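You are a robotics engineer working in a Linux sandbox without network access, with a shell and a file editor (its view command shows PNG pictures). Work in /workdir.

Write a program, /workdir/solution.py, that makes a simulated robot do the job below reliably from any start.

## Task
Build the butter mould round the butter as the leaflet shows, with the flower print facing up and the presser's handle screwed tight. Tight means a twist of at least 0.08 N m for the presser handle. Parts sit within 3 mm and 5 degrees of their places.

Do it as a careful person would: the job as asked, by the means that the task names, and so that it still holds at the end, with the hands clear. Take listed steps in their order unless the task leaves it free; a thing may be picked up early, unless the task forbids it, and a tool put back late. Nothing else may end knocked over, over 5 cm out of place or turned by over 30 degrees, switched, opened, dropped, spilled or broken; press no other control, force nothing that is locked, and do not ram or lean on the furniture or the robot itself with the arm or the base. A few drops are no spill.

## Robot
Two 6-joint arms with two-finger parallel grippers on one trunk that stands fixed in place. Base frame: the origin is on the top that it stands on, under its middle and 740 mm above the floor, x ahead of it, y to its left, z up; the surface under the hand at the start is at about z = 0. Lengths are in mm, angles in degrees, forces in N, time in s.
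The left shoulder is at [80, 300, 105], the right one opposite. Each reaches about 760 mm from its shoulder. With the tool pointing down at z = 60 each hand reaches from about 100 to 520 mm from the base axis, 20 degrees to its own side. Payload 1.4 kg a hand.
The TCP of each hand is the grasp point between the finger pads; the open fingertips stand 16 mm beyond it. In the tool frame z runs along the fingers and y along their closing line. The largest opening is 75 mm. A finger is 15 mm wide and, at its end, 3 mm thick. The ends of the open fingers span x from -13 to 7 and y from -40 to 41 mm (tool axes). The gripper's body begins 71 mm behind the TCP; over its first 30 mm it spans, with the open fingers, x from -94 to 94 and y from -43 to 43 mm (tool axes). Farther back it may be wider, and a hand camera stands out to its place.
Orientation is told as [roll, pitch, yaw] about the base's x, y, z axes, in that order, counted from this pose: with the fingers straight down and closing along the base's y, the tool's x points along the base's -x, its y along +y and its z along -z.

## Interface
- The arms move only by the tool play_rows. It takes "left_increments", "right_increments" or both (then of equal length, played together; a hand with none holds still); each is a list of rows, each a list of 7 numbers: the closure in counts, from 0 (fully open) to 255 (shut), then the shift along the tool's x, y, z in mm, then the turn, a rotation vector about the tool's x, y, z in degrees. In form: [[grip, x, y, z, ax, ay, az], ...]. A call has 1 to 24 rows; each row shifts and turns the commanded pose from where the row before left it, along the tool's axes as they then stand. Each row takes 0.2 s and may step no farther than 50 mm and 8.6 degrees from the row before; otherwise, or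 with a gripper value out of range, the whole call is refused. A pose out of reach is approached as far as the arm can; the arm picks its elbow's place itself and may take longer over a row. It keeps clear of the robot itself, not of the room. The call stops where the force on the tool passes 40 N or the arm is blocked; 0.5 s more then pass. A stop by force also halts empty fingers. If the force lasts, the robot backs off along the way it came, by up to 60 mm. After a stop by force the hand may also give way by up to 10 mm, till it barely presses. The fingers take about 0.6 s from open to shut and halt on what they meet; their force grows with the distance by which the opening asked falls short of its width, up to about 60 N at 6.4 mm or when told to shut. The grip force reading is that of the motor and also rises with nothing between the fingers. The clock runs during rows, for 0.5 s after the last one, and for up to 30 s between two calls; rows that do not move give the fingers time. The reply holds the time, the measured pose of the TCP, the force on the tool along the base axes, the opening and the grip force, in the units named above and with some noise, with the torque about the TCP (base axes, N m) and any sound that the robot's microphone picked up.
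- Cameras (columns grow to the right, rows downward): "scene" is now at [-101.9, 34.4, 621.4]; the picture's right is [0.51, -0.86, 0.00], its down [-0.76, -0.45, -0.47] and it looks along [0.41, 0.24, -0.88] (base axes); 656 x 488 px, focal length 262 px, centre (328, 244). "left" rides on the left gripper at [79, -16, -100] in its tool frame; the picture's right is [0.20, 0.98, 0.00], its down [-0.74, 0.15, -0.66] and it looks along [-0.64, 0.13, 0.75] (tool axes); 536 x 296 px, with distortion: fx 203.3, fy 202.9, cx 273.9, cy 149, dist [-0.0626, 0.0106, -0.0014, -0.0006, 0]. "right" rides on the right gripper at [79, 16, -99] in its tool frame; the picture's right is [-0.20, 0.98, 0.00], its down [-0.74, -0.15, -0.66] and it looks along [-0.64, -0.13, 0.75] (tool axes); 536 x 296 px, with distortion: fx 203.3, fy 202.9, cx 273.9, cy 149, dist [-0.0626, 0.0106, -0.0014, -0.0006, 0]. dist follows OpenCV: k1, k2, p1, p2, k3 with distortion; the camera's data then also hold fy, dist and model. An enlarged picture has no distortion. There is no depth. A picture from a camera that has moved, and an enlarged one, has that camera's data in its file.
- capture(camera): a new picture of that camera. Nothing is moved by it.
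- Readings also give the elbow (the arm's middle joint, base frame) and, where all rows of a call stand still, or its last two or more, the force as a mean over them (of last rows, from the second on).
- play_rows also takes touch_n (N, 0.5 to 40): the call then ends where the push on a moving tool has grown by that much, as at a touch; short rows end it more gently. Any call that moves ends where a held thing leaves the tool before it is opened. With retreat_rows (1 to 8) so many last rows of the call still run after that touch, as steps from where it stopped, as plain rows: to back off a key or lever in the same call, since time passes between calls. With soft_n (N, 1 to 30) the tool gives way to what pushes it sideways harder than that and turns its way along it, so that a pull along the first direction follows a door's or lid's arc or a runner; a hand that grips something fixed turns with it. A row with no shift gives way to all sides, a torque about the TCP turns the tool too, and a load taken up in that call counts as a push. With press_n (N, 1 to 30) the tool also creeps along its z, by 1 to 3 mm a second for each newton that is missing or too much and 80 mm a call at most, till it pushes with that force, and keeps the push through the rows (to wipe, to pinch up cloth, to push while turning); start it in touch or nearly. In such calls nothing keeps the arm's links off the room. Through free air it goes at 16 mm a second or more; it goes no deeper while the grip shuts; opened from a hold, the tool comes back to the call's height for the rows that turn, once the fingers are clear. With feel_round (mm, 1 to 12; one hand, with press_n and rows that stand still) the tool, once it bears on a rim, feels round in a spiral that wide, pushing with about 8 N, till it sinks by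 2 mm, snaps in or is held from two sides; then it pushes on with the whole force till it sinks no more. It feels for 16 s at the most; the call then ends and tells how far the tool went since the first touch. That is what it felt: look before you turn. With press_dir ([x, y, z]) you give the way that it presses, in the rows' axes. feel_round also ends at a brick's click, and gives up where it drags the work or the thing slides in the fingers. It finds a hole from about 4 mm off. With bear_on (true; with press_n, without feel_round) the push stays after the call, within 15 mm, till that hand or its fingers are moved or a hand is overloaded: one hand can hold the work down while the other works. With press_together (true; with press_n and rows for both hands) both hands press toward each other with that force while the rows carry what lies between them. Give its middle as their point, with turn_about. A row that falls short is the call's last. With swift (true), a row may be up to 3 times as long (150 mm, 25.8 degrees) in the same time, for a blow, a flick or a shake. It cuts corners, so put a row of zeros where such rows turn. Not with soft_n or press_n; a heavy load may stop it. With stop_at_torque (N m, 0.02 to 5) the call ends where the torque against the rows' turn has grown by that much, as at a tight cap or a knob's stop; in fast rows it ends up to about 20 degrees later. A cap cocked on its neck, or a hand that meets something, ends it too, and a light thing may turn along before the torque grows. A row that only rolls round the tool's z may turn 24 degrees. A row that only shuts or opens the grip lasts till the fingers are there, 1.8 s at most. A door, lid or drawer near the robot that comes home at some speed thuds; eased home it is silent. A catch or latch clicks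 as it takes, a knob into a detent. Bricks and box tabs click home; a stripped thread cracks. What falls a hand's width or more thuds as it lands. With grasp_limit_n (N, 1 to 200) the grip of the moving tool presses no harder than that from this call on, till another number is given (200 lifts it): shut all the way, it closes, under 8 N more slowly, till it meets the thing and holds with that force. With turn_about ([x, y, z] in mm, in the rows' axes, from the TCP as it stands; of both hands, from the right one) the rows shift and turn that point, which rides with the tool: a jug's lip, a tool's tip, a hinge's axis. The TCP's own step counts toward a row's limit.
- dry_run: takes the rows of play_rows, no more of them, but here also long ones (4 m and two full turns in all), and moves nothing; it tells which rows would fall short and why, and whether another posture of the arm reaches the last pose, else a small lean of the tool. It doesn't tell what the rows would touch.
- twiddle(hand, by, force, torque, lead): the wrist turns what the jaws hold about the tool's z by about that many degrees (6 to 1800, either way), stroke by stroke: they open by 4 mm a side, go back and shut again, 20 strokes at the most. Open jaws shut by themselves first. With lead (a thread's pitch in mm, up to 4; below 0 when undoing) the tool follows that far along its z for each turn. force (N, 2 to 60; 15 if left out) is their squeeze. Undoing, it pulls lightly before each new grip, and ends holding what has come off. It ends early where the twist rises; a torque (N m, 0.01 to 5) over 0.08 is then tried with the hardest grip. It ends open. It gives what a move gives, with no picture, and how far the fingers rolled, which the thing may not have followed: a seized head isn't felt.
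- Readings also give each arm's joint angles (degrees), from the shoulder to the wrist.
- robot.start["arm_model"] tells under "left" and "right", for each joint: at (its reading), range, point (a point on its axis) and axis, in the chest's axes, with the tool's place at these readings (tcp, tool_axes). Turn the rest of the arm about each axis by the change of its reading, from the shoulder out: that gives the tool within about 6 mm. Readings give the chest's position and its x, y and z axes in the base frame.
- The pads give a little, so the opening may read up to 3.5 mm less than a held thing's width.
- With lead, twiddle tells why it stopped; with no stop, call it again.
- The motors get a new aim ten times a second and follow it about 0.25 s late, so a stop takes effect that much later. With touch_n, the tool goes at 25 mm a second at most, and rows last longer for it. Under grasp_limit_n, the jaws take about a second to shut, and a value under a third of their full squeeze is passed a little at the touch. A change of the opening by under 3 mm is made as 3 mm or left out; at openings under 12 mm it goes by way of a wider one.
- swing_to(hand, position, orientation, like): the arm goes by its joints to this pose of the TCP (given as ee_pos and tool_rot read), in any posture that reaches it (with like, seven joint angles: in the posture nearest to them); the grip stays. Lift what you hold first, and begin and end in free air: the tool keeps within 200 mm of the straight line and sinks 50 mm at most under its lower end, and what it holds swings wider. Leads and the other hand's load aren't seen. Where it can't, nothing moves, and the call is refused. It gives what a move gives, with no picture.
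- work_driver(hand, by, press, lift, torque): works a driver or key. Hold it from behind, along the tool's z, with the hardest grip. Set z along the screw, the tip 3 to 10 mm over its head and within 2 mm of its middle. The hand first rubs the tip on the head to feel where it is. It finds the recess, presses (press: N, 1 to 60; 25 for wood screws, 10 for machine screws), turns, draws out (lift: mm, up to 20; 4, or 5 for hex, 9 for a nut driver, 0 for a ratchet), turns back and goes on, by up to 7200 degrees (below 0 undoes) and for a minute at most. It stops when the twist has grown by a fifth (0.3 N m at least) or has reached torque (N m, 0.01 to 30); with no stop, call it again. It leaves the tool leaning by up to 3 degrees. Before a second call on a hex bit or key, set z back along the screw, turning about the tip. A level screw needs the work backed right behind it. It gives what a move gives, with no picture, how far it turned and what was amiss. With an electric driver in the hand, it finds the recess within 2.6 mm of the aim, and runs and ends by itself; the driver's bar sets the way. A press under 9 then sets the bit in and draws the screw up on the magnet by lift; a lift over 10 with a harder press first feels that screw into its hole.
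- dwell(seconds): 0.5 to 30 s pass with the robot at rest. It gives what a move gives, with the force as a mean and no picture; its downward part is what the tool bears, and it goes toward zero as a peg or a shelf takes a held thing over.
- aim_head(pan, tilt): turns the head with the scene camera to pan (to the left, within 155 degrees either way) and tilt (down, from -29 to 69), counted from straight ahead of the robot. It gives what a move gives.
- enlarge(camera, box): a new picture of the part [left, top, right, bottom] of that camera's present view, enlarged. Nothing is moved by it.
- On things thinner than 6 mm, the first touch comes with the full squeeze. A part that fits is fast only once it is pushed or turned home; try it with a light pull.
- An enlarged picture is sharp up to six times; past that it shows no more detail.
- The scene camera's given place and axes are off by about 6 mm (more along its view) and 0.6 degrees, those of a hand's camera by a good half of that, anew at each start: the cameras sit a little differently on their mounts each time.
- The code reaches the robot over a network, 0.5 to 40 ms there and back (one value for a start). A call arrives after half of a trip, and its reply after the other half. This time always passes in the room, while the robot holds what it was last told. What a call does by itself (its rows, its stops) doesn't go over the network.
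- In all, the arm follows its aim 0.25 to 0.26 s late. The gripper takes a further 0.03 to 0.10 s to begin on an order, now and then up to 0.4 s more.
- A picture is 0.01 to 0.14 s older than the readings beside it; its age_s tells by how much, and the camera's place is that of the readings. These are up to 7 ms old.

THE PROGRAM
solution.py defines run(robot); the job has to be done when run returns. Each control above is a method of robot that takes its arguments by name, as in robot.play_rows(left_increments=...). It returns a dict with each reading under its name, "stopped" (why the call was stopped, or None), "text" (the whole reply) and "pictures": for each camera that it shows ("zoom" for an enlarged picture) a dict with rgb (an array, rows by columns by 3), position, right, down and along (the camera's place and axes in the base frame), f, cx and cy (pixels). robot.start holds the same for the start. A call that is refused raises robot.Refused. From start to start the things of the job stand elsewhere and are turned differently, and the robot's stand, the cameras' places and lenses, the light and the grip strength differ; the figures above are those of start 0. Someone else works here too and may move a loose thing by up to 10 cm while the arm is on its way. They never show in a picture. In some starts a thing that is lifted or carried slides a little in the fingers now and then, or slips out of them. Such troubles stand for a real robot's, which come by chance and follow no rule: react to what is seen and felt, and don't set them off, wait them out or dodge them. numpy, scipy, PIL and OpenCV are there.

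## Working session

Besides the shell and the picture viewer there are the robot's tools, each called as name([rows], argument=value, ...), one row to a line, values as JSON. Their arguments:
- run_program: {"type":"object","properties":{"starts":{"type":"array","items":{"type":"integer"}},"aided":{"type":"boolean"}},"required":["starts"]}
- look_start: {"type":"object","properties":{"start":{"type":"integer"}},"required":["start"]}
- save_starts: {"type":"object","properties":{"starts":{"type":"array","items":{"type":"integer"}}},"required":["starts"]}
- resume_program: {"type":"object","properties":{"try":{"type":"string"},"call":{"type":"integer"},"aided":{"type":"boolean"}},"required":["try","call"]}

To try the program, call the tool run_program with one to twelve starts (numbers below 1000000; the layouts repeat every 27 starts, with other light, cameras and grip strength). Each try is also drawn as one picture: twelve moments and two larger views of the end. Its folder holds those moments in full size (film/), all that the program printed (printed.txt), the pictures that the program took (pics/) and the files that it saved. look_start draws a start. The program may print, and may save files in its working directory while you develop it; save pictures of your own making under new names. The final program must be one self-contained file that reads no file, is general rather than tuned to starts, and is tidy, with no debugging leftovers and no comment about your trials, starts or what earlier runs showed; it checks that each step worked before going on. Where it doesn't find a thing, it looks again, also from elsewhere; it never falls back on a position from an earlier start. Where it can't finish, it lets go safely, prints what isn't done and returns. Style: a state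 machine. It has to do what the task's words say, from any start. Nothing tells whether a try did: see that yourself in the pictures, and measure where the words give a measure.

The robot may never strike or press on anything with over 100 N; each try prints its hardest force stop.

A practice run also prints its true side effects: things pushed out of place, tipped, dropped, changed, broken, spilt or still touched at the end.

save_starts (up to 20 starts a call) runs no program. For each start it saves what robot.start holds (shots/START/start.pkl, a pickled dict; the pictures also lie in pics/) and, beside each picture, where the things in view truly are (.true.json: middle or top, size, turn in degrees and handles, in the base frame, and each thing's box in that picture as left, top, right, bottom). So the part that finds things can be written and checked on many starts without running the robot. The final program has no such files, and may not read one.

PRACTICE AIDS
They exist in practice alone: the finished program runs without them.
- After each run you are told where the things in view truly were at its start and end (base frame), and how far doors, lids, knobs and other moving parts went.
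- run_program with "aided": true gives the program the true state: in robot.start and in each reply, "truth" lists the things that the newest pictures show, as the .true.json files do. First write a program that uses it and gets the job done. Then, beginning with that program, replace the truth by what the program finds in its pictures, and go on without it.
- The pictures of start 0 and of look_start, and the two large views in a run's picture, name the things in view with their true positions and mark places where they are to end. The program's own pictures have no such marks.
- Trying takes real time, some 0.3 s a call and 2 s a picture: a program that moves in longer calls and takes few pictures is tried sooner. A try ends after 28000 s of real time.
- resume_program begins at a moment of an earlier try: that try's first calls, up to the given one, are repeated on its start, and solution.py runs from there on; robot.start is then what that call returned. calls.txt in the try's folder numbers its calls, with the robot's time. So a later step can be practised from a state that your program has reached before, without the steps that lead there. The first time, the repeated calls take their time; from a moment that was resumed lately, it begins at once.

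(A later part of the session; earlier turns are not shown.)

```bash
cd /workdir && wc -l src/*.py && cat src/job.py
```

```text
   95 src/arm.py
   49 src/explore_lib.py
  139 src/eyes.py
  105 src/find.py
   64 src/harness.py
    3 src/head.py
  277 src/job.py
  114 src/kin.py
   69 src/parts.py
  276 src/plan.py
  181 src/shape.py
  189 src/vision.py
  130 src/world.py
   40 src/x1.py
   40 src/x2.py
   22 src/x3.py
 1793 total


# ---------------------------------------------------------------- the job

PARK = {"left": np.array([135.0, 60, 25, 30, 0, 0]), "right": np.array([-135.0, 60, 25, 30, 0, 0])}
SQUEEZE = {"butter": 5.0}


class Job:
    """The state machine: each state is a method that returns the next state."""

    def __init__(self, robot):
        self.robot = robot
        self.arms = {side: Arm(robot, side) for side in MOUNT}
        self.world = World(self.arms, robot.start)
        self.eyes = Eyes(robot, self.world)
        self.filled, self.leg, self.setbacks = {}, None, 0

    def run(self, state):
        while state:
            mark(self, state)
            state = state()

    # ---- helpers

    @property
    def arm(self):
        return self.arms[self.leg.side]

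    def balls(self, side):
        held = [np.c_[apply(self.world.value[n], skin(kind_of(n))[:, :3]), skin(kind_of(n))[:, 3]]
                for n in self.world.children(side) if kind_of(n) in BULK]
        return np.concatenate([hand_balls(side, self.arms[side].reading("opening")), *held])

    def travel(self, side, q, speed=1.0):
        arm = self.arms[side]
        if np.abs(arm.q - q).max() < 1.5:
            return True
        path = find_path(self.world, side, arm.q, q, self.balls(side))
        trace("travel", side, q, "none" if path is None else len(path))
        return path is not None and arm.swing(path, speed)

    def target(self):
        """Where the carried part is to end, going by how the mould really stands."""
        leg, world = self.leg, self.world
        if leg.goal is None:
            return leg.place
        return self.seat(leg.goal) @ leg.place

    def seat(self, goal):
        world, T = self.world, PLACES[goal]
        if kind_of(goal) in ("end", "yoke", "presser"):
            a, b = (apply(world.value[self.filled[side]] @ inv(PLACES[side]), [T[0, 3], PLACES[side][1, 3], 93])
                    for side in ("side A", "side B"))
            skew = np.degrees((b[0] - a[0]) / 64) if goal != "presser" else 0
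            T = flat(*((a + b) / 2)[:2], skew) @ shift(-T[0, 3]) @ T
        if goal == "handle":
            return world.pose("presser") @ shift(z=BULK["presser"][2])
        return world.pose("base") @ T

    def posture(self, T, hold, height, skew=None):
        return entering(self.world, self.leg.side, skew, T, hold, height)[0]

    def pick_posture(self, height):
        leg = self.leg
        return self.posture(self.source @ leg.spin, leg.grip.T, height, SKEW_OUT.get(kind_of(leg.name)))

    def place_posture(self, height, offset=np.eye(4)):
        leg = self.leg
        skew = SKEW_IN.get(kind_of(leg.name)) if leg.goal else None
        return self.posture(self.target() @ offset, inv(self.world.value[leg.name]), height, skew)

    def misplacement(self):
        """Shift and turn of the part from its target, in the target's axes."""
        return untwist(inv(self.target()) @ self.world.pose(self.leg.name))

    def holding(self):
        return -4.5 < self.arm.reading("opening") - self.leg.grip.width < 2.5

    def setback(self, reason, state):
        trace("SETBACK", reason)
        self.setbacks += 1
        self.reason = reason
        return state if self.setbacks < 1 else self.give_up

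    def watch(self, tries=0):
        """Look at the carried part and the mould together, as a whole and close up."""
        leg, eyes, world = self.leg, self.eyes, self.world
        near = ["base", *world.children("base")] if leg.goal else []
        seen = False
        for span in (None, 75) if leg.goal else (None,):
            view = eyes.snap(leg.side, span and apply(self.target(), [0, 0, BULK[kind_of(leg.name)][2] * 0.6]), span)
            seen |= eyes.note(view, leg.name, tries, least=0.35)
            for name in near:
                eyes.note(view, name, least=0.4)
            show(self, view, "watch")
        trace("watch", seen, self.misplacement(), "in hand", untwist(world.value[leg.name] @ leg.spin @ leg.grip.T))
        return seen

    # ---- states

    def wake(self):
        """Raise each hand, find its camera's true place by its fingers, and swing the arm out of the head's view."""
        for side, arm in self.arms.items():
            raised = np.array([-np.sign(MOUNT[side][1]) * 10, -5, 85, 20, 0, 0])
            arm.swing([arm.q - [0, 35, 0, 0, 0, 0], raised])
            for opening in (75, 25):
                arm.fingers(opening)
                view = self.eyes.snap(side)
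                self.eyes.note(view, side, tries=2, least=0.3)
                show(self, view, "fingers")
            trace("lens", side, untwist(inv(self.eyes.mount[side]) @ self.world.value[side + " camera"]))
            arm.swing([np.r_[PARK[side][0], raised[1:]], PARK[side]])
        return self.survey

    def survey(self):
        for side in MOUNT:
            self.travel(side, PARK[side])
        self.eyes.survey()
        return self.choose

    def choose(self):
        """Plan the next move for the first step of the leaflet that is not done."""
        world = self.world
        wanting = [goal for goal in PLACES if goal not in self.filled]
        if not wanting:
            return self.finish
        kind = kind_of(wanting[0])
        names = [n for n in world.things() if kind_of(n) == kind and n not in self.filled.values()]
        if not names or "base" not in world.value:
            return self.setback(f"no {kind} or no base in sight", self.survey)
        goals = {goal: self.seat(goal) for goal in wanting if kind_of(goal) == kind}
        leg = choose_leg(world, names, goals, self.leg and self.leg.side, self.eyes.bare)
        if leg is None:
            return self.setback(f"the {kind} is out of reach", self.survey)
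        self.leg = leg._replace(place=inv(goals[leg.goal]) @ leg.place) if leg.goal else leg
        self.source = world.pose(leg.name)
        self.entry = 14 if world.parent[leg.name] == "rack" else 4
        trace("LEG", leg.name, leg.side, leg.goal, "lean", np.degrees(np.arctan2(-leg.grip.T[2, 0], -leg.grip.T[2, 2])), leg.grip.T[:3, 3], leg.cost, leg.place[:3, 3])
        return self.approach

    def approach(self):
        """Bring the hand over the part and find it with the hand's camera."""
        leg, world = self.leg, self.world
        for side in MOUNT:
            if side != leg.side:
                self.travel(side, PARK[side])
        self.arm.fingers(min(leg.grip.width + 18, 75))
        if not self.travel(leg.side, above(world, leg.side, self.source @ leg.spin @ leg.grip.T, leg.grip.depth + 70)):
            return self.setback("no way to the part", self.survey)
        view = self.eyes.snap(leg.side)
        found = self.eyes.take_in(view, leg.name)
        show(self, view, "approach")
        if not found:
            world.forget(leg.name)
            return self.setback(f"the {leg.name} is gone", self.survey)
        return self.grasp

    def grasp(self):
        leg, world, arm, kind = self.leg, self.world, self.arm, kind_of(self.leg.name)
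        self.source = world.pose(leg.name)
        if not self.travel(leg.side, self.pick_posture(leg.grip.depth + 12), 0.7):
            return self.setback("no way down to the part", self.survey)
        for span in (None, 80):
            view = self.eyes.snap(leg.side, span and apply(self.source @ leg.spin, leg.grip.T[:3, 3]), span)
            self.eyes.note(view, leg.name, 1)
            show(self, view, "grasp")
        self.source = world.pose(leg.name)
        arm.follow([self.pick_posture(h) for h in np.linspace(leg.grip.depth + 6, 2.5, 4)], 0.3)
        arm.follow([self.pick_posture(0)], 0.1)
        off = untwist(inv(world.pose(leg.side)) @ self.source @ leg.spin @ leg.grip.T)
        arm.fingers(0, grasp_limit_n=SQUEEZE.get(kind, 200))
        trace("grasp", off, arm.reading("opening"), arm.reading("finger_force"))
        if not self.holding():
            return self.setback(f"missed the {leg.name}", self.survey)
        nominal = inv(leg.spin @ leg.grip.T)
        doubt = [1.5, 0.5, 1.5, 4, 4, 4] if kind == "handle" else [1.2, 0.3, 1.2, 0.6, 1.5, 0.6]
        world.put(leg.name, twist(off * [1, 0, 1, 0, 1, 0]) @ nominal, spread(doubt, inv(nominal)), leg.side)
        lift = max(self.entry + CLEAR, 20)
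        arm.follow([self.pick_posture(h) for h in np.linspace(2, lift, 4)], 0.25)
        return self.carry

    def carry(self):
        leg, world, kind = self.leg, self.world, kind_of(self.leg.name)
        entry = ENTRY[kind] if leg.goal else 0
        aside = shift(y=20) if leg.goal and kind == "side" else np.eye(4)
        tool = self.target() @ aside @ inv(world.value[leg.name])
        if not self.travel(leg.side, above(world, leg.side, tool, entry + 35), 0.7):
            return self.setback("no way to the mould", self.survey)
        if not self.holding():
            return self.setback(f"lost the {leg.name}", self.survey)
        world.loosen(leg.name, spread([1.5, 0.1, 1.5, 0.3, 2, 0.3], inv(world.value[leg.name])))
        view = self.eyes.snap(leg.side)
        self.eyes.note(view, leg.name, 2, least=0.35)
        self.eyes.take_in(view, "base")
        show(self, view, "carry")
        return self.insert if leg.goal else self.set_down

    def set_down(self):
        arm = self.arm
        arm.follow([self.place_posture(12)], 0.4)
        self.watch()
        arm.follow([self.place_posture(h) for h in (6, 2)], 0.15)
        arm.follow([self.place_posture(-2)], 0.08, free=False)
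        trace("down", self.misplacement())
        return self.release

    def insert(self):
        leg, arm, kind = self.leg, self.arm, kind_of(self.leg.name)
        entry = ENTRY[kind]
        arm.follow([self.place_posture(entry + 12, shift(y=5 if kind == "side" else 0))], 0.4)
        self.watch()
        for height in (6, 2.5):
            arm.follow([self.place_posture(entry + height)], 0.1)
            trace("  fk ", self.misplacement(), arm.aim - arm.q)
            self.watch()
        mark(self, self.push)
        return self.push()

    def push(self):
        leg, arm, kind = self.leg, self.arm, kind_of(self.leg.name)
        entry = ENTRY[kind]
        depth = max(entry - 6, leg.grip.drop - 1)
        arm.follow([self.place_posture(h) for h in np.linspace(entry + 1, depth, 3)], 0.06, free=False)
        trace("pushed", self.misplacement(), arm.reading("force"))
        for size in (1.5, 2.5):
            if self.misplacement()[2] > max(entry - 2.5, leg.grip.drop + 1):
                path = [self.place_posture(depth, shift(size * np.sin(a / 3), size * np.sin(a))) for a in np.arange(1, 19) * np.pi / 3]
                arm.play(arm.leading(path))
                trace("wiggled", self.misplacement(), arm.reading("force"))
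        if self.misplacement()[2] > max(entry - 2.5, leg.grip.drop + 1):
            self.watch()
            return self.setback(f"the {leg.name} does not go in", self.survey)
        if depth > leg.grip.drop:
            arm.follow([self.place_posture(h) for h in np.linspace(depth, leg.grip.drop - 1, 5)], 0.2, free=False)
        self.watch()
        return self.screw if kind == "handle" else self.release

    def release(self):
        leg, world, arm, kind = self.leg, self.world, self.arm, kind_of(self.leg.name)
        arm.relax()
        arm.fingers(leg.grip.width + (7 if leg.grip.width < 20 and leg.goal else 14))
        hold, T = inv(world.value[leg.name]), world.pose(leg.name)
        if leg.goal:
            world.put(leg.name, inv(world.pose("base")) @ self.target(), spread([1, 1, 2, 1.5, 1.5, 1]), "base")
        else:
            self.eyes.stand(leg.name, flat(*T[:2, 3], yaw_of(T)), (2, 2, 2))
        skew = SKEW_IN.get(kind) if leg.goal else None
        arm.follow([self.posture(T, hold, h, skew) for h in np.linspace(2, leg.grip.depth + 10, 4)], 0.25)
        return self.check

    def check(self):
        leg, world = self.leg, self.world
        for span in (None, 90):
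            view = self.eyes.snap(leg.side, span and self.eyes.middle(leg.name), span)
            self.eyes.note(view, "base")
            self.eyes.note(view, leg.name, 1)
            show(self, view, "check")
        trace("CHECK", leg.name, self.misplacement())
        if leg.goal:
            self.filled[leg.goal] = leg.name
        return self.choose

    def screw(self):
        return None

    def finish(self):
        return None

    def give_up(self):
        print("Not done:", self.reason)
        return None


def run(robot):
    job = Job(robot)
    job.run(job.wake)
```

```bash
cd /workdir && cat src/head.py src/parts.py src/arm.py
```

```text
from collections import namedtuple

import cv2


# ---------------------------------------------------------------- the things of the job

def make_base():
    shape = Shape().block("base", (-130, 130, -70, 70, 0, 25), bevel=0.1,
                          hollows=[(-100.5, 100.5, y - 6.5, y + 6.5, 17, 25) for y in (-32, 32)])
    for x in (-42, 42):
        shape.lathe("brass", [(3.5, 25), (3.5, 31), (1.8, 35)], (x, 0), 12)
    return shape


def make_plate():
    shape = Shape().block("pale", (-54, 54, -25, 25, 0, 12))
    for x in (-42, 42):
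        shape.marking(circle(x, 0, 4.3), 12, "hollow", "pale")
    return shape


def make_hand(opening):
    shape = Shape()
    for s in (-1, 1):
        tip, knuckle, root = ([[x0, s * (opening / 2 + y0), z], [x1, s * (opening / 2 + y0), z],
                               [x1, s * (opening / 2 + y1), z], [x0, s * (opening / 2 + y1), z]]
                              for z, x0, x1, y0, y1 in FINGER)
        shape.prism("hand", tip, knuckle).prism("hand", knuckle, root)
        shape.lines([[tip[1], tip[2], UP, [1, 0, 0]]], False)
    return shape.solid(box_planes((-94, 6, -28 - opening / 2, 28 + opening / 2, -85, -55)), "hand")


FINGER = [(16, -6, 6.5, 0, 2.75), (-9.8, -25.3, 6.5, 0, 7.3), (-56, -73.6, 7.2, 4.9, 26)]
HANDLE_PROFILE = [(14, 0), (14, 16), (18, 30), (18, 40), (13, 48), (6, 51)]
SHAPES = {
    "base": make_base(),
    "plate": make_plate(),
    "butter": Shape().rounded("butter", (-52, 52, -23.5, 23.5, 0, 48), 4),
    "side": Shape().block("pale", (-100, 100, -6, 6, 0, 76), cuts=[(x - 7.5, x + 7.5, -6, 6, 68, 76) for x in (-83, 83)],
                          hollows=[(x - 6.2, x + 6.2, -6, -2.2, 0, 76) for x in (-61.3, 61.3)]),
    "end": Shape().block("pale", (-29, 29, -5.7, 5.7, 0, 68)),
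    "yoke": Shape().block("dark", (-51, 51, -7, 7, 0, 42), cuts=[(-39, 39, -7, 7, 0, 22)]),
    "presser": Shape().block("pale", (-54, 54, -25, 25, 0, 15)).lathe("brass", [(6, 15), (6, 26.5), (4.5, 29)]),
    "handle": Shape().lathe("dark", HANDLE_PROFILE, facets=32),
    "rack": Shape().block("dark", (-90, 90, -66, 66, 0, 22), cuts=[(-90, 90, y - 7, y + 7, 8, 22) for y in (-46, 0, 46)]),
    "saucer": Shape().block("white", (-75, 75, -45, 45, 0, 12), cuts=[(-70, 70, -40, 40, 4, 12)], bevel=0.5),
    "crock": Shape().lathe("dark", [(80, 0), (110, 110), (100, 193)]),
    "bowl": Shape().lathe("white", [(80, 0), (150, 85)]),
    "leaflet": Shape().solid(prism_planes(*([[-210, y, z], [210, y, z], [210, -96, z], [-210, -96, z]]
                                            for y, z in ((96, 0), (-39, 265)))), "white"),
}
# Half length, half width, height and the radius by which the outline is rounded out.
BULK = {"base": (130, 70, 25, 0), "plate": (54, 25, 12, 0), "butter": (52, 23.5, 48, 0), "side": (100, 6, 76, 0),
        "end": (29, 5.7, 68, 0), "yoke": (51, 7, 42, 0), "presser": (54, 25, 15, 0), "handle": (0, 0, 51, 18),
        "rack": (90, 66, 22, 0), "saucer": (75, 45, 12, 0), "crock": (0, 0, 200, 120), "bowl": (0, 0, 85, 154),
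        "leaflet": (215, 100, 265, 0)}
IN_RACK = {"side 1": flat(0, 46, 0, 8), "side 2": flat(0, 0, 0, 8), "end 1": flat(-47, -46, 0, 8), "end 2": flat(47, -46, 0, 8)}
PLACES = {"plate": shift(z=25), "butter": shift(z=37), "side A": flat(0, 32, 0, 17), "side B": flat(0, -32, 180, 17),
          "end A": flat(61.3, 0, 90, 25), "end B": flat(-61.3, 0, 90, 25), "yoke A": flat(83, 0, 90, 63),
          "yoke B": flat(-83, 0, 90, 63), "presser": shift(z=85), "handle": shift(z=100)}
LYING = shift(z=17) @ turn("y", 82) @ shift(z=-25.5)


def corners(kind):
    """Points whose hull is the thing."""
    if kind in ("crock", "bowl", "handle"):
        return SHAPES[kind].edges[:, 0]
    if kind == "leaflet":
        return np.r_[grid([-210, 210], [96], [0]), grid([-210, 210], [-39], [265])]
    x, y, z, _ = BULK[kind]
    return grid([-x, x], [-y, y], [0, z])


# ---------------------------------------------------------------- driving an arm

class Arm:
    """One arm: what it is told, where it reads, and how far its soft joints trail their aim."""

    def __init__(self, robot, side):
        self.robot, self.side, self.reply = robot, side, robot.start
        self.q = inverse(side, tool_pose(robot.start, side))
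        self.aim, self.way, self.grip = self.q.copy(), np.zeros(6), 0
        self.lag = np.c_[np.zeros(6), DRAG]
        self.lag_cov = np.array([np.diag([d, 0.4 * d]) ** 2 for d in DRAG])

    def reading(self, name):
        return self.reply[f"{self.side}_{name}"]

    def take(self, reply):
        self.reply = reply
        self.q = inverse(self.side, tool_pose(reply, self.side))

    def play(self, aims, **options):
        """One row to each set of joint angles; False if the robot stopped on the way."""
        poses = forward(self.side, np.r_[[self.aim], aims])
        rows = []
        for A, B in zip(poses, poses[1:]):
            step = untwist(inv(A) @ B)
            parts = int(max(np.linalg.norm(step[:3]) / 49, np.linalg.norm(step[3:]) / 8.5)) + 1
            stops = [blend(A, B, k / parts) for k in range(parts + 1)]
            rows += [[self.grip, *untwist(inv(a) @ b).tolist()] for a, b in zip(stops, stops[1:])]
        self.aim = np.array(aims[-1])
        for first in range(0, len(rows), 24):
            self.take(self.robot.play_rows(**{self.side + "_increments": rows[first:first + 24]}, **options))
            if self.reply["stopped"]:
                self.aim, self.way = self.q + self.lag[:, 0], np.zeros(6)
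                return False
        return True

    def leading(self, path):
        """Aims that lie ahead of the path by each joint's sag and friction."""
        aims, anchor = [], self.q.copy()
        for q in path:
            moves = np.abs(q - anchor) > 0.15 * DRAG
            self.way = np.where(moves, np.sign(q - anchor), self.way)
            anchor = np.where(moves, q, anchor)
            aims.append(q + self.lag[:, 0] + self.way * self.lag[:, 1])
        return aims

    def follow(self, path, speed=1.0, free=True):
        """Ease along joint angles; a move through free air also teaches the joints' lag."""
        path = np.r_[[self.q], path]
        poses = forward(self.side, path)
        steps = np.array([untwist(inv(A) @ B) for A, B in zip(poses, poses[1:])])
        cost = np.maximum(np.linalg.norm(steps[:, :3], axis=1) / 40, np.linalg.norm(steps[:, 3:], axis=1) / 7) / speed
        along = np.r_[0, np.cumsum(cost + 1e-9)]
        count = np.arange(int(along[-1] + 2.2))
        pace = np.cumsum(np.minimum(np.minimum(count + 1, count[::-1] + 0.6) / 2.5, 1.0))
        rows = np.stack([np.interp(pace / pace[-1] * along[-1], along, joint) for joint in path.T], 1)
        before = self.q
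        done = self.play(self.leading(rows))
        if done and free:
            self.learn(before)
        return done

    def learn(self, before):
        travel = min(np.linalg.norm(self.q - before) / 40, 1.5)
        for j in range(6):
            self.lag_cov[j] += np.diag([0.6, 0.2]) ** 2 * DRAG[j] ** 2 * (travel ** 2 + 0.02)
            if abs(self.q[j] - before[j]) > 0.15 * DRAG[j]:
                h = np.array([1.0, self.way[j]])
                gain = self.lag_cov[j] @ h / (h @ self.lag_cov[j] @ h + (0.15 * DRAG[j]) ** 2)
                self.lag[j] += gain * (self.aim[j] - self.q[j] - h @ self.lag[j])
                self.lag_cov[j] -= np.outer(gain, h @ self.lag_cov[j])
        self.lag[:, 1] = np.clip(self.lag[:, 1], 0.2 * DRAG, 2.5 * DRAG)

    def swing(self, stops, speed=1.0):
        """Through sets of joint angles, straight in the joints."""
        stops = [self.q, *stops]
        return self.follow(np.concatenate([between(a, b, 3.0)[1:] for a, b in zip(stops, stops[1:])]), speed)

    def relax(self):
        """Stop pressing: aim at where the arm is."""
        self.way = np.zeros(6)
        return self.play([self.q + self.lag[:, 0]])

    def fingers(self, opening, **options):
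        self.grip = int(np.clip(round(255 * (1 - opening / 75)), 0, 255))
        return self.play([self.aim], **options)


def between(a, b, step):
    return np.linspace(a, b, int(np.abs(np.subtract(b, a)).max() / step) + 2)


DRAG = np.array([0.3, 0.7, 0.7, 0.5, 0.5, 0.5])
```

```bash
cd /workdir && cat src/plan.py
```

```text
# ---------------------------------------------------------------- planning grips and paths

Grip = namedtuple("Grip", "T width depth drop cost")
Node = namedtuple("Node", "goal T entry skew")
Leg = namedtuple("Leg", "name side grip spin goal place cost")
SPINS = {"side": [0], "handle": range(0, 360, 15)}
ENTRY = {"plate": 10, "butter": 2, "side": 8, "end": 68, "yoke": 30, "presser": 8, "handle": 14}
# The height of the line about which a part may be tipped on its way in, and by how many degrees at each height.
SKEW_IN = {"yoke": (22, [0, 8, 20], [6, 12, 22]), "end": (0, [30, 55, 68], [0, 3, 7])}
SKEW_OUT = {"yoke": (36, [0], [25]), "butter": (24, [0, 30], [10, 20]), "plate": (6, [0, 10], [4, 12]),
            "presser": (8, [0, 10], [4, 12]), "side": (70, [0], [5]), "end": (62, [0], [5])}
CLEAR = 8.0


def pinch(kind, width, depth, drop=0.0, x=0.0, yaws=(0,), cost=0.0):
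    """Grips from above, at many leans about the closing line, with the fingertips this deep below the top."""
    grips = []
    for lean in range(-45, 66, 5):
        a = np.radians(lean)
        low = max(z * np.cos(a) + u * np.sin(a) for u, z in ((6.5, 6), (-6, 6), (-25, -20)))
        grips += [Grip(shift(x, 0, BULK[kind][2] - depth + low) @ turn("z", yaw) @ turn("y", 180 - lean) @ shift(z=-10),
                       width, depth, drop, cost + (lean / 45) ** 2) for yaw in yaws]
    return grips


GRIPS = {
    "plate": pinch("plate", 50, 9.5),
    "butter": pinch("butter", 47, 32),
    "side": pinch("side", 12, 10.5, 4.5, yaws=(0, 180), cost=0.5)
    + pinch("side", 12, 20, 1, 75, (0, 180)) + pinch("side", 12, 20, 1, -75, (0, 180)),
    "end": pinch("end", 11.4, 11, 5) + pinch("end", 58, 12, 14, yaws=(90,), cost=1.5),
    "yoke": pinch("yoke", 14, 12, 1),
    "presser": pinch("presser", 50, 10, 5),
    "handle": [Grip(shift(z=35) @ turn("y", 180 - lean) @ shift(z=-6), 36, 26, 0, (lean / 120) ** 2) for lean in range(-130, 131, 5)],
}


def hand_balls(side, opening):
    """Balls (x, y, z, radius) that fill the hand, in the tool's axes; the first are the points of the fingers' ends."""
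    half, eye = opening / 2, -17 if side == "left" else 17
    tips = [(x, s * (half + y), z, 0) for z, back, thick in ((16, -6, 2.75), (7, -12.7, 4.3), (-9.8, -25.3, 7.3))
            for x in (back, back / 2 + 3, 6.5) for y in (0, thick) for s in (-1, 1)]
    bones = [(x, s * (half + y), z, r) for z, back, y, r in ((-25, -33, 7.5, 9), (-45, -52, 13, 14))
             for x in np.linspace(back, -2, 4) for s in (-1, 1)]
    body = [(x, y, -71, 21) for x in (-78, -44, -10) for y in (-max(half + 12, 28), 0, max(half + 12, 28))]
    rest = [(-44, 0, z, 38) for z in (-110, -150, -190)] + [(87, eye, -107, 25), (55, eye, -112, 18), (20, 0, -112, 18)]
    return np.array(tips + bones + body + rest, float)


TIPS = 36
UNDERSIDE = np.array([(-78, 0, -71, 21), (-44, 0, -110, 38), (87, 0, -107, 25), (-33, 0, -25, 9)], float)
ARM_BALLS = [np.array(b, float) for b in ([(0, 0, 264, 55), (0, 0, 190, 45)], [(-20, 0, z, 50) for z in (50, 120, 190, 252)],
                                          [(0, 0, 35, 42), (-30, 0, 74, 40), (-65, 0, 74, 40)])]


def skin(kind):
    """Balls that cover a carried thing."""
    x, y, z, r = BULK[kind]
    points = grid(np.linspace(-x, x, int(x / 8) + 1), np.linspace(-y, y, int(y / 12) + 1 + (y > 0)), [r, z / 2, z - r])
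    return np.c_[points, np.full(len(points), r)]


class Room:
    """Everything that an arm has to keep clear of, as boxes with rounded outlines."""

    def __init__(self, world, leaving=()):
        self.world = world
        solids = [(world.pose(n), BULK[kind_of(n)]) for n in world.things()
                  if n not in leaving and kind_of(n) != "leaflet" and world.parent[n] not in MOUNT]
        solids += [(shift(*at[:2]), (0, 0, 150, 52)) for at in MOUNT.values()]
        solids += [(np.eye(4), (0, 0, 60, 50)), (turn("y", -10), (0, 0, 700, 35))]
        if "leaflet" in world.value:
            solids.append((world.pose("leaflet") @ shift(y=96) @ turn("x", 27) @ shift(y=-40), (215, 50, 305, 0)))
        if "presser" in world.things() and "presser" not in leaving and world.parent["presser"] not in MOUNT:
            solids.append((world.pose("presser"), (0, 0, 29, 6)))
        self.frames = np.array([inv(T) for T, _ in solids], np.float32)
        self.sizes = np.array([size for _, size in solids], np.float32)

    def gaps(self, centres):
        """From each point to the nearest thing or the table."""
        points = centres.reshape(-1, 3).astype(np.float32)
        p = points @ np.swapaxes(self.frames[:, :3, :3], 1, 2) + self.frames[:, None, :3, 3]
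        x, y, z, r = self.sizes.T[..., None]
        u, v = np.abs(p[..., 0]) - x, np.abs(p[..., 1]) - y
        aside = np.hypot(np.maximum(u, 0), np.maximum(v, 0)) + np.minimum(np.maximum(u, v), 0) - r
        above = np.abs(p[..., 2] - z / 2) - z / 2
        gap = np.hypot(np.maximum(aside, 0), np.maximum(above, 0)) + np.minimum(np.maximum(aside, above), 0)
        return np.minimum(gap.min(0), points[:, 2]).reshape(centres.shape[:-1])

    def clearance(self, side, qs, balls):
        """For sets of joint readings: the gap of each of these balls in the tool's axes, and last that of the arm."""
        *links, _ = frames(side, qs + self.world.value[side + " joints"])
        tool = self.world.tool_at(side, qs)
        centres = apply(tool, balls[:, :3])
        own = (centres - links[0][..., None, :3, 3]) @ links[0][..., :3, :3]
        own[..., 2] -= np.clip(own[..., 2], 0, UPPER)
        gaps = np.minimum(self.gaps(centres), np.linalg.norm(own, axis=-1) - 35) - balls[:, 3]
        arm = np.concatenate([self.gaps(apply(T, b[:, :3])) - b[:, 3] for T, b in zip(links, ARM_BALLS)], -1)
        return np.concatenate([gaps, arm.min(-1, keepdims=True)], -1)


def strain(q):
    """The cost of a posture: nothing in the midst of the joints' ranges, without bound near their ends."""
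    room = leeway(q)
    return np.where(room > 1.5, np.minimum(8 / np.maximum(room, 1), 8) ** 1.5 * 0.5, np.inf)


def above(world, side, T, height):
    """Joint readings that hold the tool this much higher, leaning outward as far as the wrist needs it."""
    outward = flat(*T[:2, 3], np.degrees(np.arctan2(*(T[:3, 3] - MOUNT[side])[1::-1])), T[2, 3])
    qs = world.joints_for(side, shift(z=height) @ outward @ turn("y", -np.arange(0, 70, 3.0)) @ inv(outward) @ T)
    return qs[np.argmax(np.minimum(leeway(qs), 4.0))]


def entering(world, side, skew, T, hold, height):
    """Joint readings, and their cost, that hold a part this much above the pose T, tipped as far as reach asks and fit allows."""
    pivot, heights, limits = skew or (0, [0], [0])
    skews = np.linspace(-1, 1, 21 if skew else 1) * np.interp(height, heights, limits)
    qs = world.joints_for(side, shift(z=height) @ T @ shift(z=pivot) @ turn("x", skews) @ shift(z=-pivot) @ hold)
    costs = strain(qs) + np.abs(skews) / 3
    best = costs.argmin() if np.isfinite(costs.min()) else leeway(qs).argmax()
    return qs[best], costs[best]


def find_path(world, side, start, end, balls):
    """Joint stops that lead from start to end clear of everything, by way of raised or folded postures if need be."""
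    room = Room(world)
    ends = room.clearance(side, np.array([start, end]), balls).min(0)

    def detours(q):
        T = world.tool_at(side, q)
        raised = [above(world, side, T, h) for h in (25, 60, 130)]
        folded = np.r_[q[0], -10, 90, 35, 0, q[5]]
        return [[], raised[:1], raised[:2], raised, raised[:2] + [folded]]

    known = {}

    def cost(a, b):
        key = (*a, *b)
        if key not in known:
            qs = between(a, b, 2.5)
            gaps = room.clearance(side, qs, balls)
            steps = np.linalg.norm(np.diff(world.tool_at(side, qs)[:, :3, 3], axis=0), axis=1)
            tight = np.clip(1 - gaps.min(1) / 35, 0, 2) ** 2
            barred = (gaps < np.minimum(CLEAR, ends - 1.0)).any() or leeway(qs[1:]).min() < min(0, leeway(a))
            known[key] = steps.sum() + np.abs(b - a).max() * 3 + 12 * steps @ (tight[1:] + tight[:-1]) + 1e5 * barred
        return known[key]

    arrivals = detours(end)
    paths = [[start, *out, *back[::-1], end] for out in detours(start) for back in arrivals]
    price, path = min(((sum(map(cost, p, p[1:])), p) for p in paths), key=lambda pair: pair[0])
    return path[1:] if price < 1e5 else None


def screw_sweep(world, side, tools, axis):
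    """How many degrees the tool can be turned clockwise, and against that, round an upright axis."""
    angles = np.arange(10, 121, 10)
    spans = []
    for way in (-1, 1):
        moves = shift(*axis) @ turn("z", way * angles) @ shift(*-axis)
        fine = leeway(world.joints_for(side, moves @ tools[..., None, :, :])) > 4
        spans.append(10 * np.cumprod(fine, -1).sum(-1))
    return spans


class Router:
    """Finds the cheapest way to bring a part to a goal: in one grip, or by setting it down to grip it anew."""

    def __init__(self, world, name, goals):
        self.world, self.name, self.kind, self.goals = world, name, kind_of(name), goals
        self.grips = GRIPS[self.kind]
        self.spins = turn("z", np.array(SPINS.get(self.kind, [0, 180]), float))
        self.room = Room(world, [name])
        self.nodes = [Node(None, world.pose(name), 14 if world.parent[name] == "rack" else 4, SKEW_OUT.get(self.kind))]
        self.nodes += [Node(goal, T, ENTRY[self.kind], SKEW_IN.get(self.kind)) for goal, T in goals.items()]
        self.costs = self.reach(self.nodes)
        self.checked = set()

    def lifts(self, entry):
        return np.array([max(entry + CLEAR, g.depth + g.drop + 5) for g in self.grips])

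    def reach(self, nodes):
        """Costs by the arms' reach alone, for each node, spin, arm and grip."""
        costs = np.full((len(nodes), len(self.spins), 2, len(self.grips)), np.inf)
        holds = np.array([g.T for g in self.grips])
        tools = np.array([node.T for node in nodes])[:, None, None] @ self.spins[:, None] @ holds
        rise = np.array([self.lifts(node.entry) for node in nodes])[:, None] + np.zeros(tools.shape[:3])
        lowest = (tools[..., 2, :3] @ UNDERSIDE[:, :3].T - UNDERSIDE[:, 3]).min(-1) + tools[..., 2, 3]
        level = (np.abs(tools[..., 2, 1]) < 0.3) & (lowest > 0)
        for s, side in enumerate(MOUNT):
            near = level & (np.linalg.norm(tools[..., :2, 3] - MOUNT[side][:2], axis=-1) < 680)
            lifted = tools[near]
            lifted[:, 2, 3] += rise[near]
            costs[:, :, s][near] = np.maximum(*(strain(self.world.joints_for(side, T)) for T in (tools[near], lifted)))
            for n, (goal, T, entry, skew) in enumerate(nodes):
                for k, g in np.argwhere(near[n] & (costs[n, :, s] > 0.5)) if skew else []:
                    costs[n, k, s, g] = max(entering(self.world, side, skew, T @ self.spins[k], holds[g], h)[1] for h in (0, rise[n, k, g]))
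                if goal == "handle":
                    onward, _ = screw_sweep(self.world, side, shift(z=entry) @ tools[n], T[:3, 3])
                    costs[n, :, s] += np.where(onward >= 40, 3 - onward / 40 + 30 * (1 + tools[n, ..., 2, 2]), np.inf)
            costs[:, :, s] += 8 * tools[..., 2, 1] ** 2 + np.array([g.cost for g in self.grips]) / 2
        return costs

    def check(self, n, k, s, g):
        """Add the cost of coming close to other things."""
        (goal, T, entry, skew), grip, side = self.nodes[n], self.grips[g], list(MOUNT)[s]
        heights = np.linspace(grip.drop if goal else 0, self.lifts(entry)[g], 3)
        qs = np.array([entering(self.world, side, skew, T @ self.spins[k], grip.T, h)[0] for h in heights])
        gaps = self.room.clearance(side, qs, hand_balls(side, min(grip.width + (6 if goal else 18), 75))).min(0)
        tips, rest = gaps[:TIPS].min(), gaps[TIPS:].min()
        self.costs[n, k, s, g] += np.inf if min(tips - 0.7, rest) < 0 else 2 * max(0, 1 - rest / 15) ** 2
        self.checked.add((n, k, s, g))

    def add_rests(self, free):
        """Offer places on the table where the part may be set down."""
        places = grid(np.arange(120, 560, 45), np.arange(-630, 631, 45), [0])
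        x, y, _, r = BULK[self.kind]
        ring = np.c_[circle(0, 0, max(x + r, 40) + 20, 12), np.zeros(12)]
        rests = [(np.eye(4), [0]), (LYING, range(0, 360, 45))] if self.kind == "handle" else \
            [(np.eye(4), range(0, 360 if self.kind == "side" else 180, 30))]
        nodes, crowding = [], []
        for rest, yaws in rests:
            for T in (flat(*p[:2], yaw) for p in places for yaw in yaws):
                outline = apply(T, grid(np.linspace(-x - r - 15, x + r + 15, 9), [-y - r - 25, 0, y + r + 25], [0]))
                gap = self.room.gaps(outline + 22 * UP).min()
                if gap > 15 and free(outline):
                    nodes.append(Node(None, T @ rest, 4, None))
                    crowding.append(1 - min(self.room.gaps(apply(T, ring) + 60 * UP).min() / 60, 1))
        if nodes:
            self.nodes += nodes
            self.costs = np.r_[self.costs, self.reach(nodes) + 0.5 * np.array(crowding)[:, None, None, None]]

    def route(self, busy, most):
        """The first leg of the best route of at most so many legs."""
        first_rest = 1 + len(self.goals)
        for _ in range(400):
            costs = self.costs.min(1).reshape(len(self.nodes), -1)
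            left = np.where(np.arange(len(self.nodes)) < first_rest, 0.0, np.inf)
            left[0], stages = np.inf, []
            for _ in range(most):
                carry = (costs + left[:, None]).min(0)
                stages.append(((costs + left[:, None]).argmin(0), (costs + carry).argmin(1)))
                left[first_rest:] = (costs + carry).min(1)[first_rest:] + 3.0
            total = costs[0] + carry + np.repeat([0 if side == busy else 0.4 for side in MOUNT], len(self.grips))
            if not np.isfinite(total.min()):
                return None
            steps, n, hold = [], 0, total.argmin()
            for stage in range(most - 1, -1, -1):
                s, g = divmod(hold, len(self.grips))
                steps += [(m, self.costs[m, :, s, g].argmin(), s, g) for m in (n, stages[stage][0][hold])]
                n = steps[-1][0]
                if n < first_rest:
                    break
                hold = stages[stage - 1][1][n]
            unchecked = [step for step in steps if step not in self.checked]
            if not unchecked:
                (_, k, s, g), (n, j, _, _) = steps[:2]
                goal, T = self.nodes[n][:2]
                self.legs = len(steps) // 2
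                return Leg(self.name, list(MOUNT)[s], self.grips[g], self.spins[k], goal, T @ self.spins[j], total.min())
            for step in unchecked:
                self.check(*step)
        return None


def choose_leg(world, names, goals, busy, free):
    """The next move for any of these like parts toward any of these goals."""
    routers = [Router(world, name, goals) for name in names]
    legs = [leg for leg in (router.route(busy, 1) for router in routers) if leg]
    if not legs or min(leg.cost for leg in legs) > 6:
        for router in routers:
            router.add_rests(free)
        legs += [leg for leg in (router.route(busy, 3) for router in routers) if leg]
    return min(legs, key=lambda leg: leg.cost, default=None)
```

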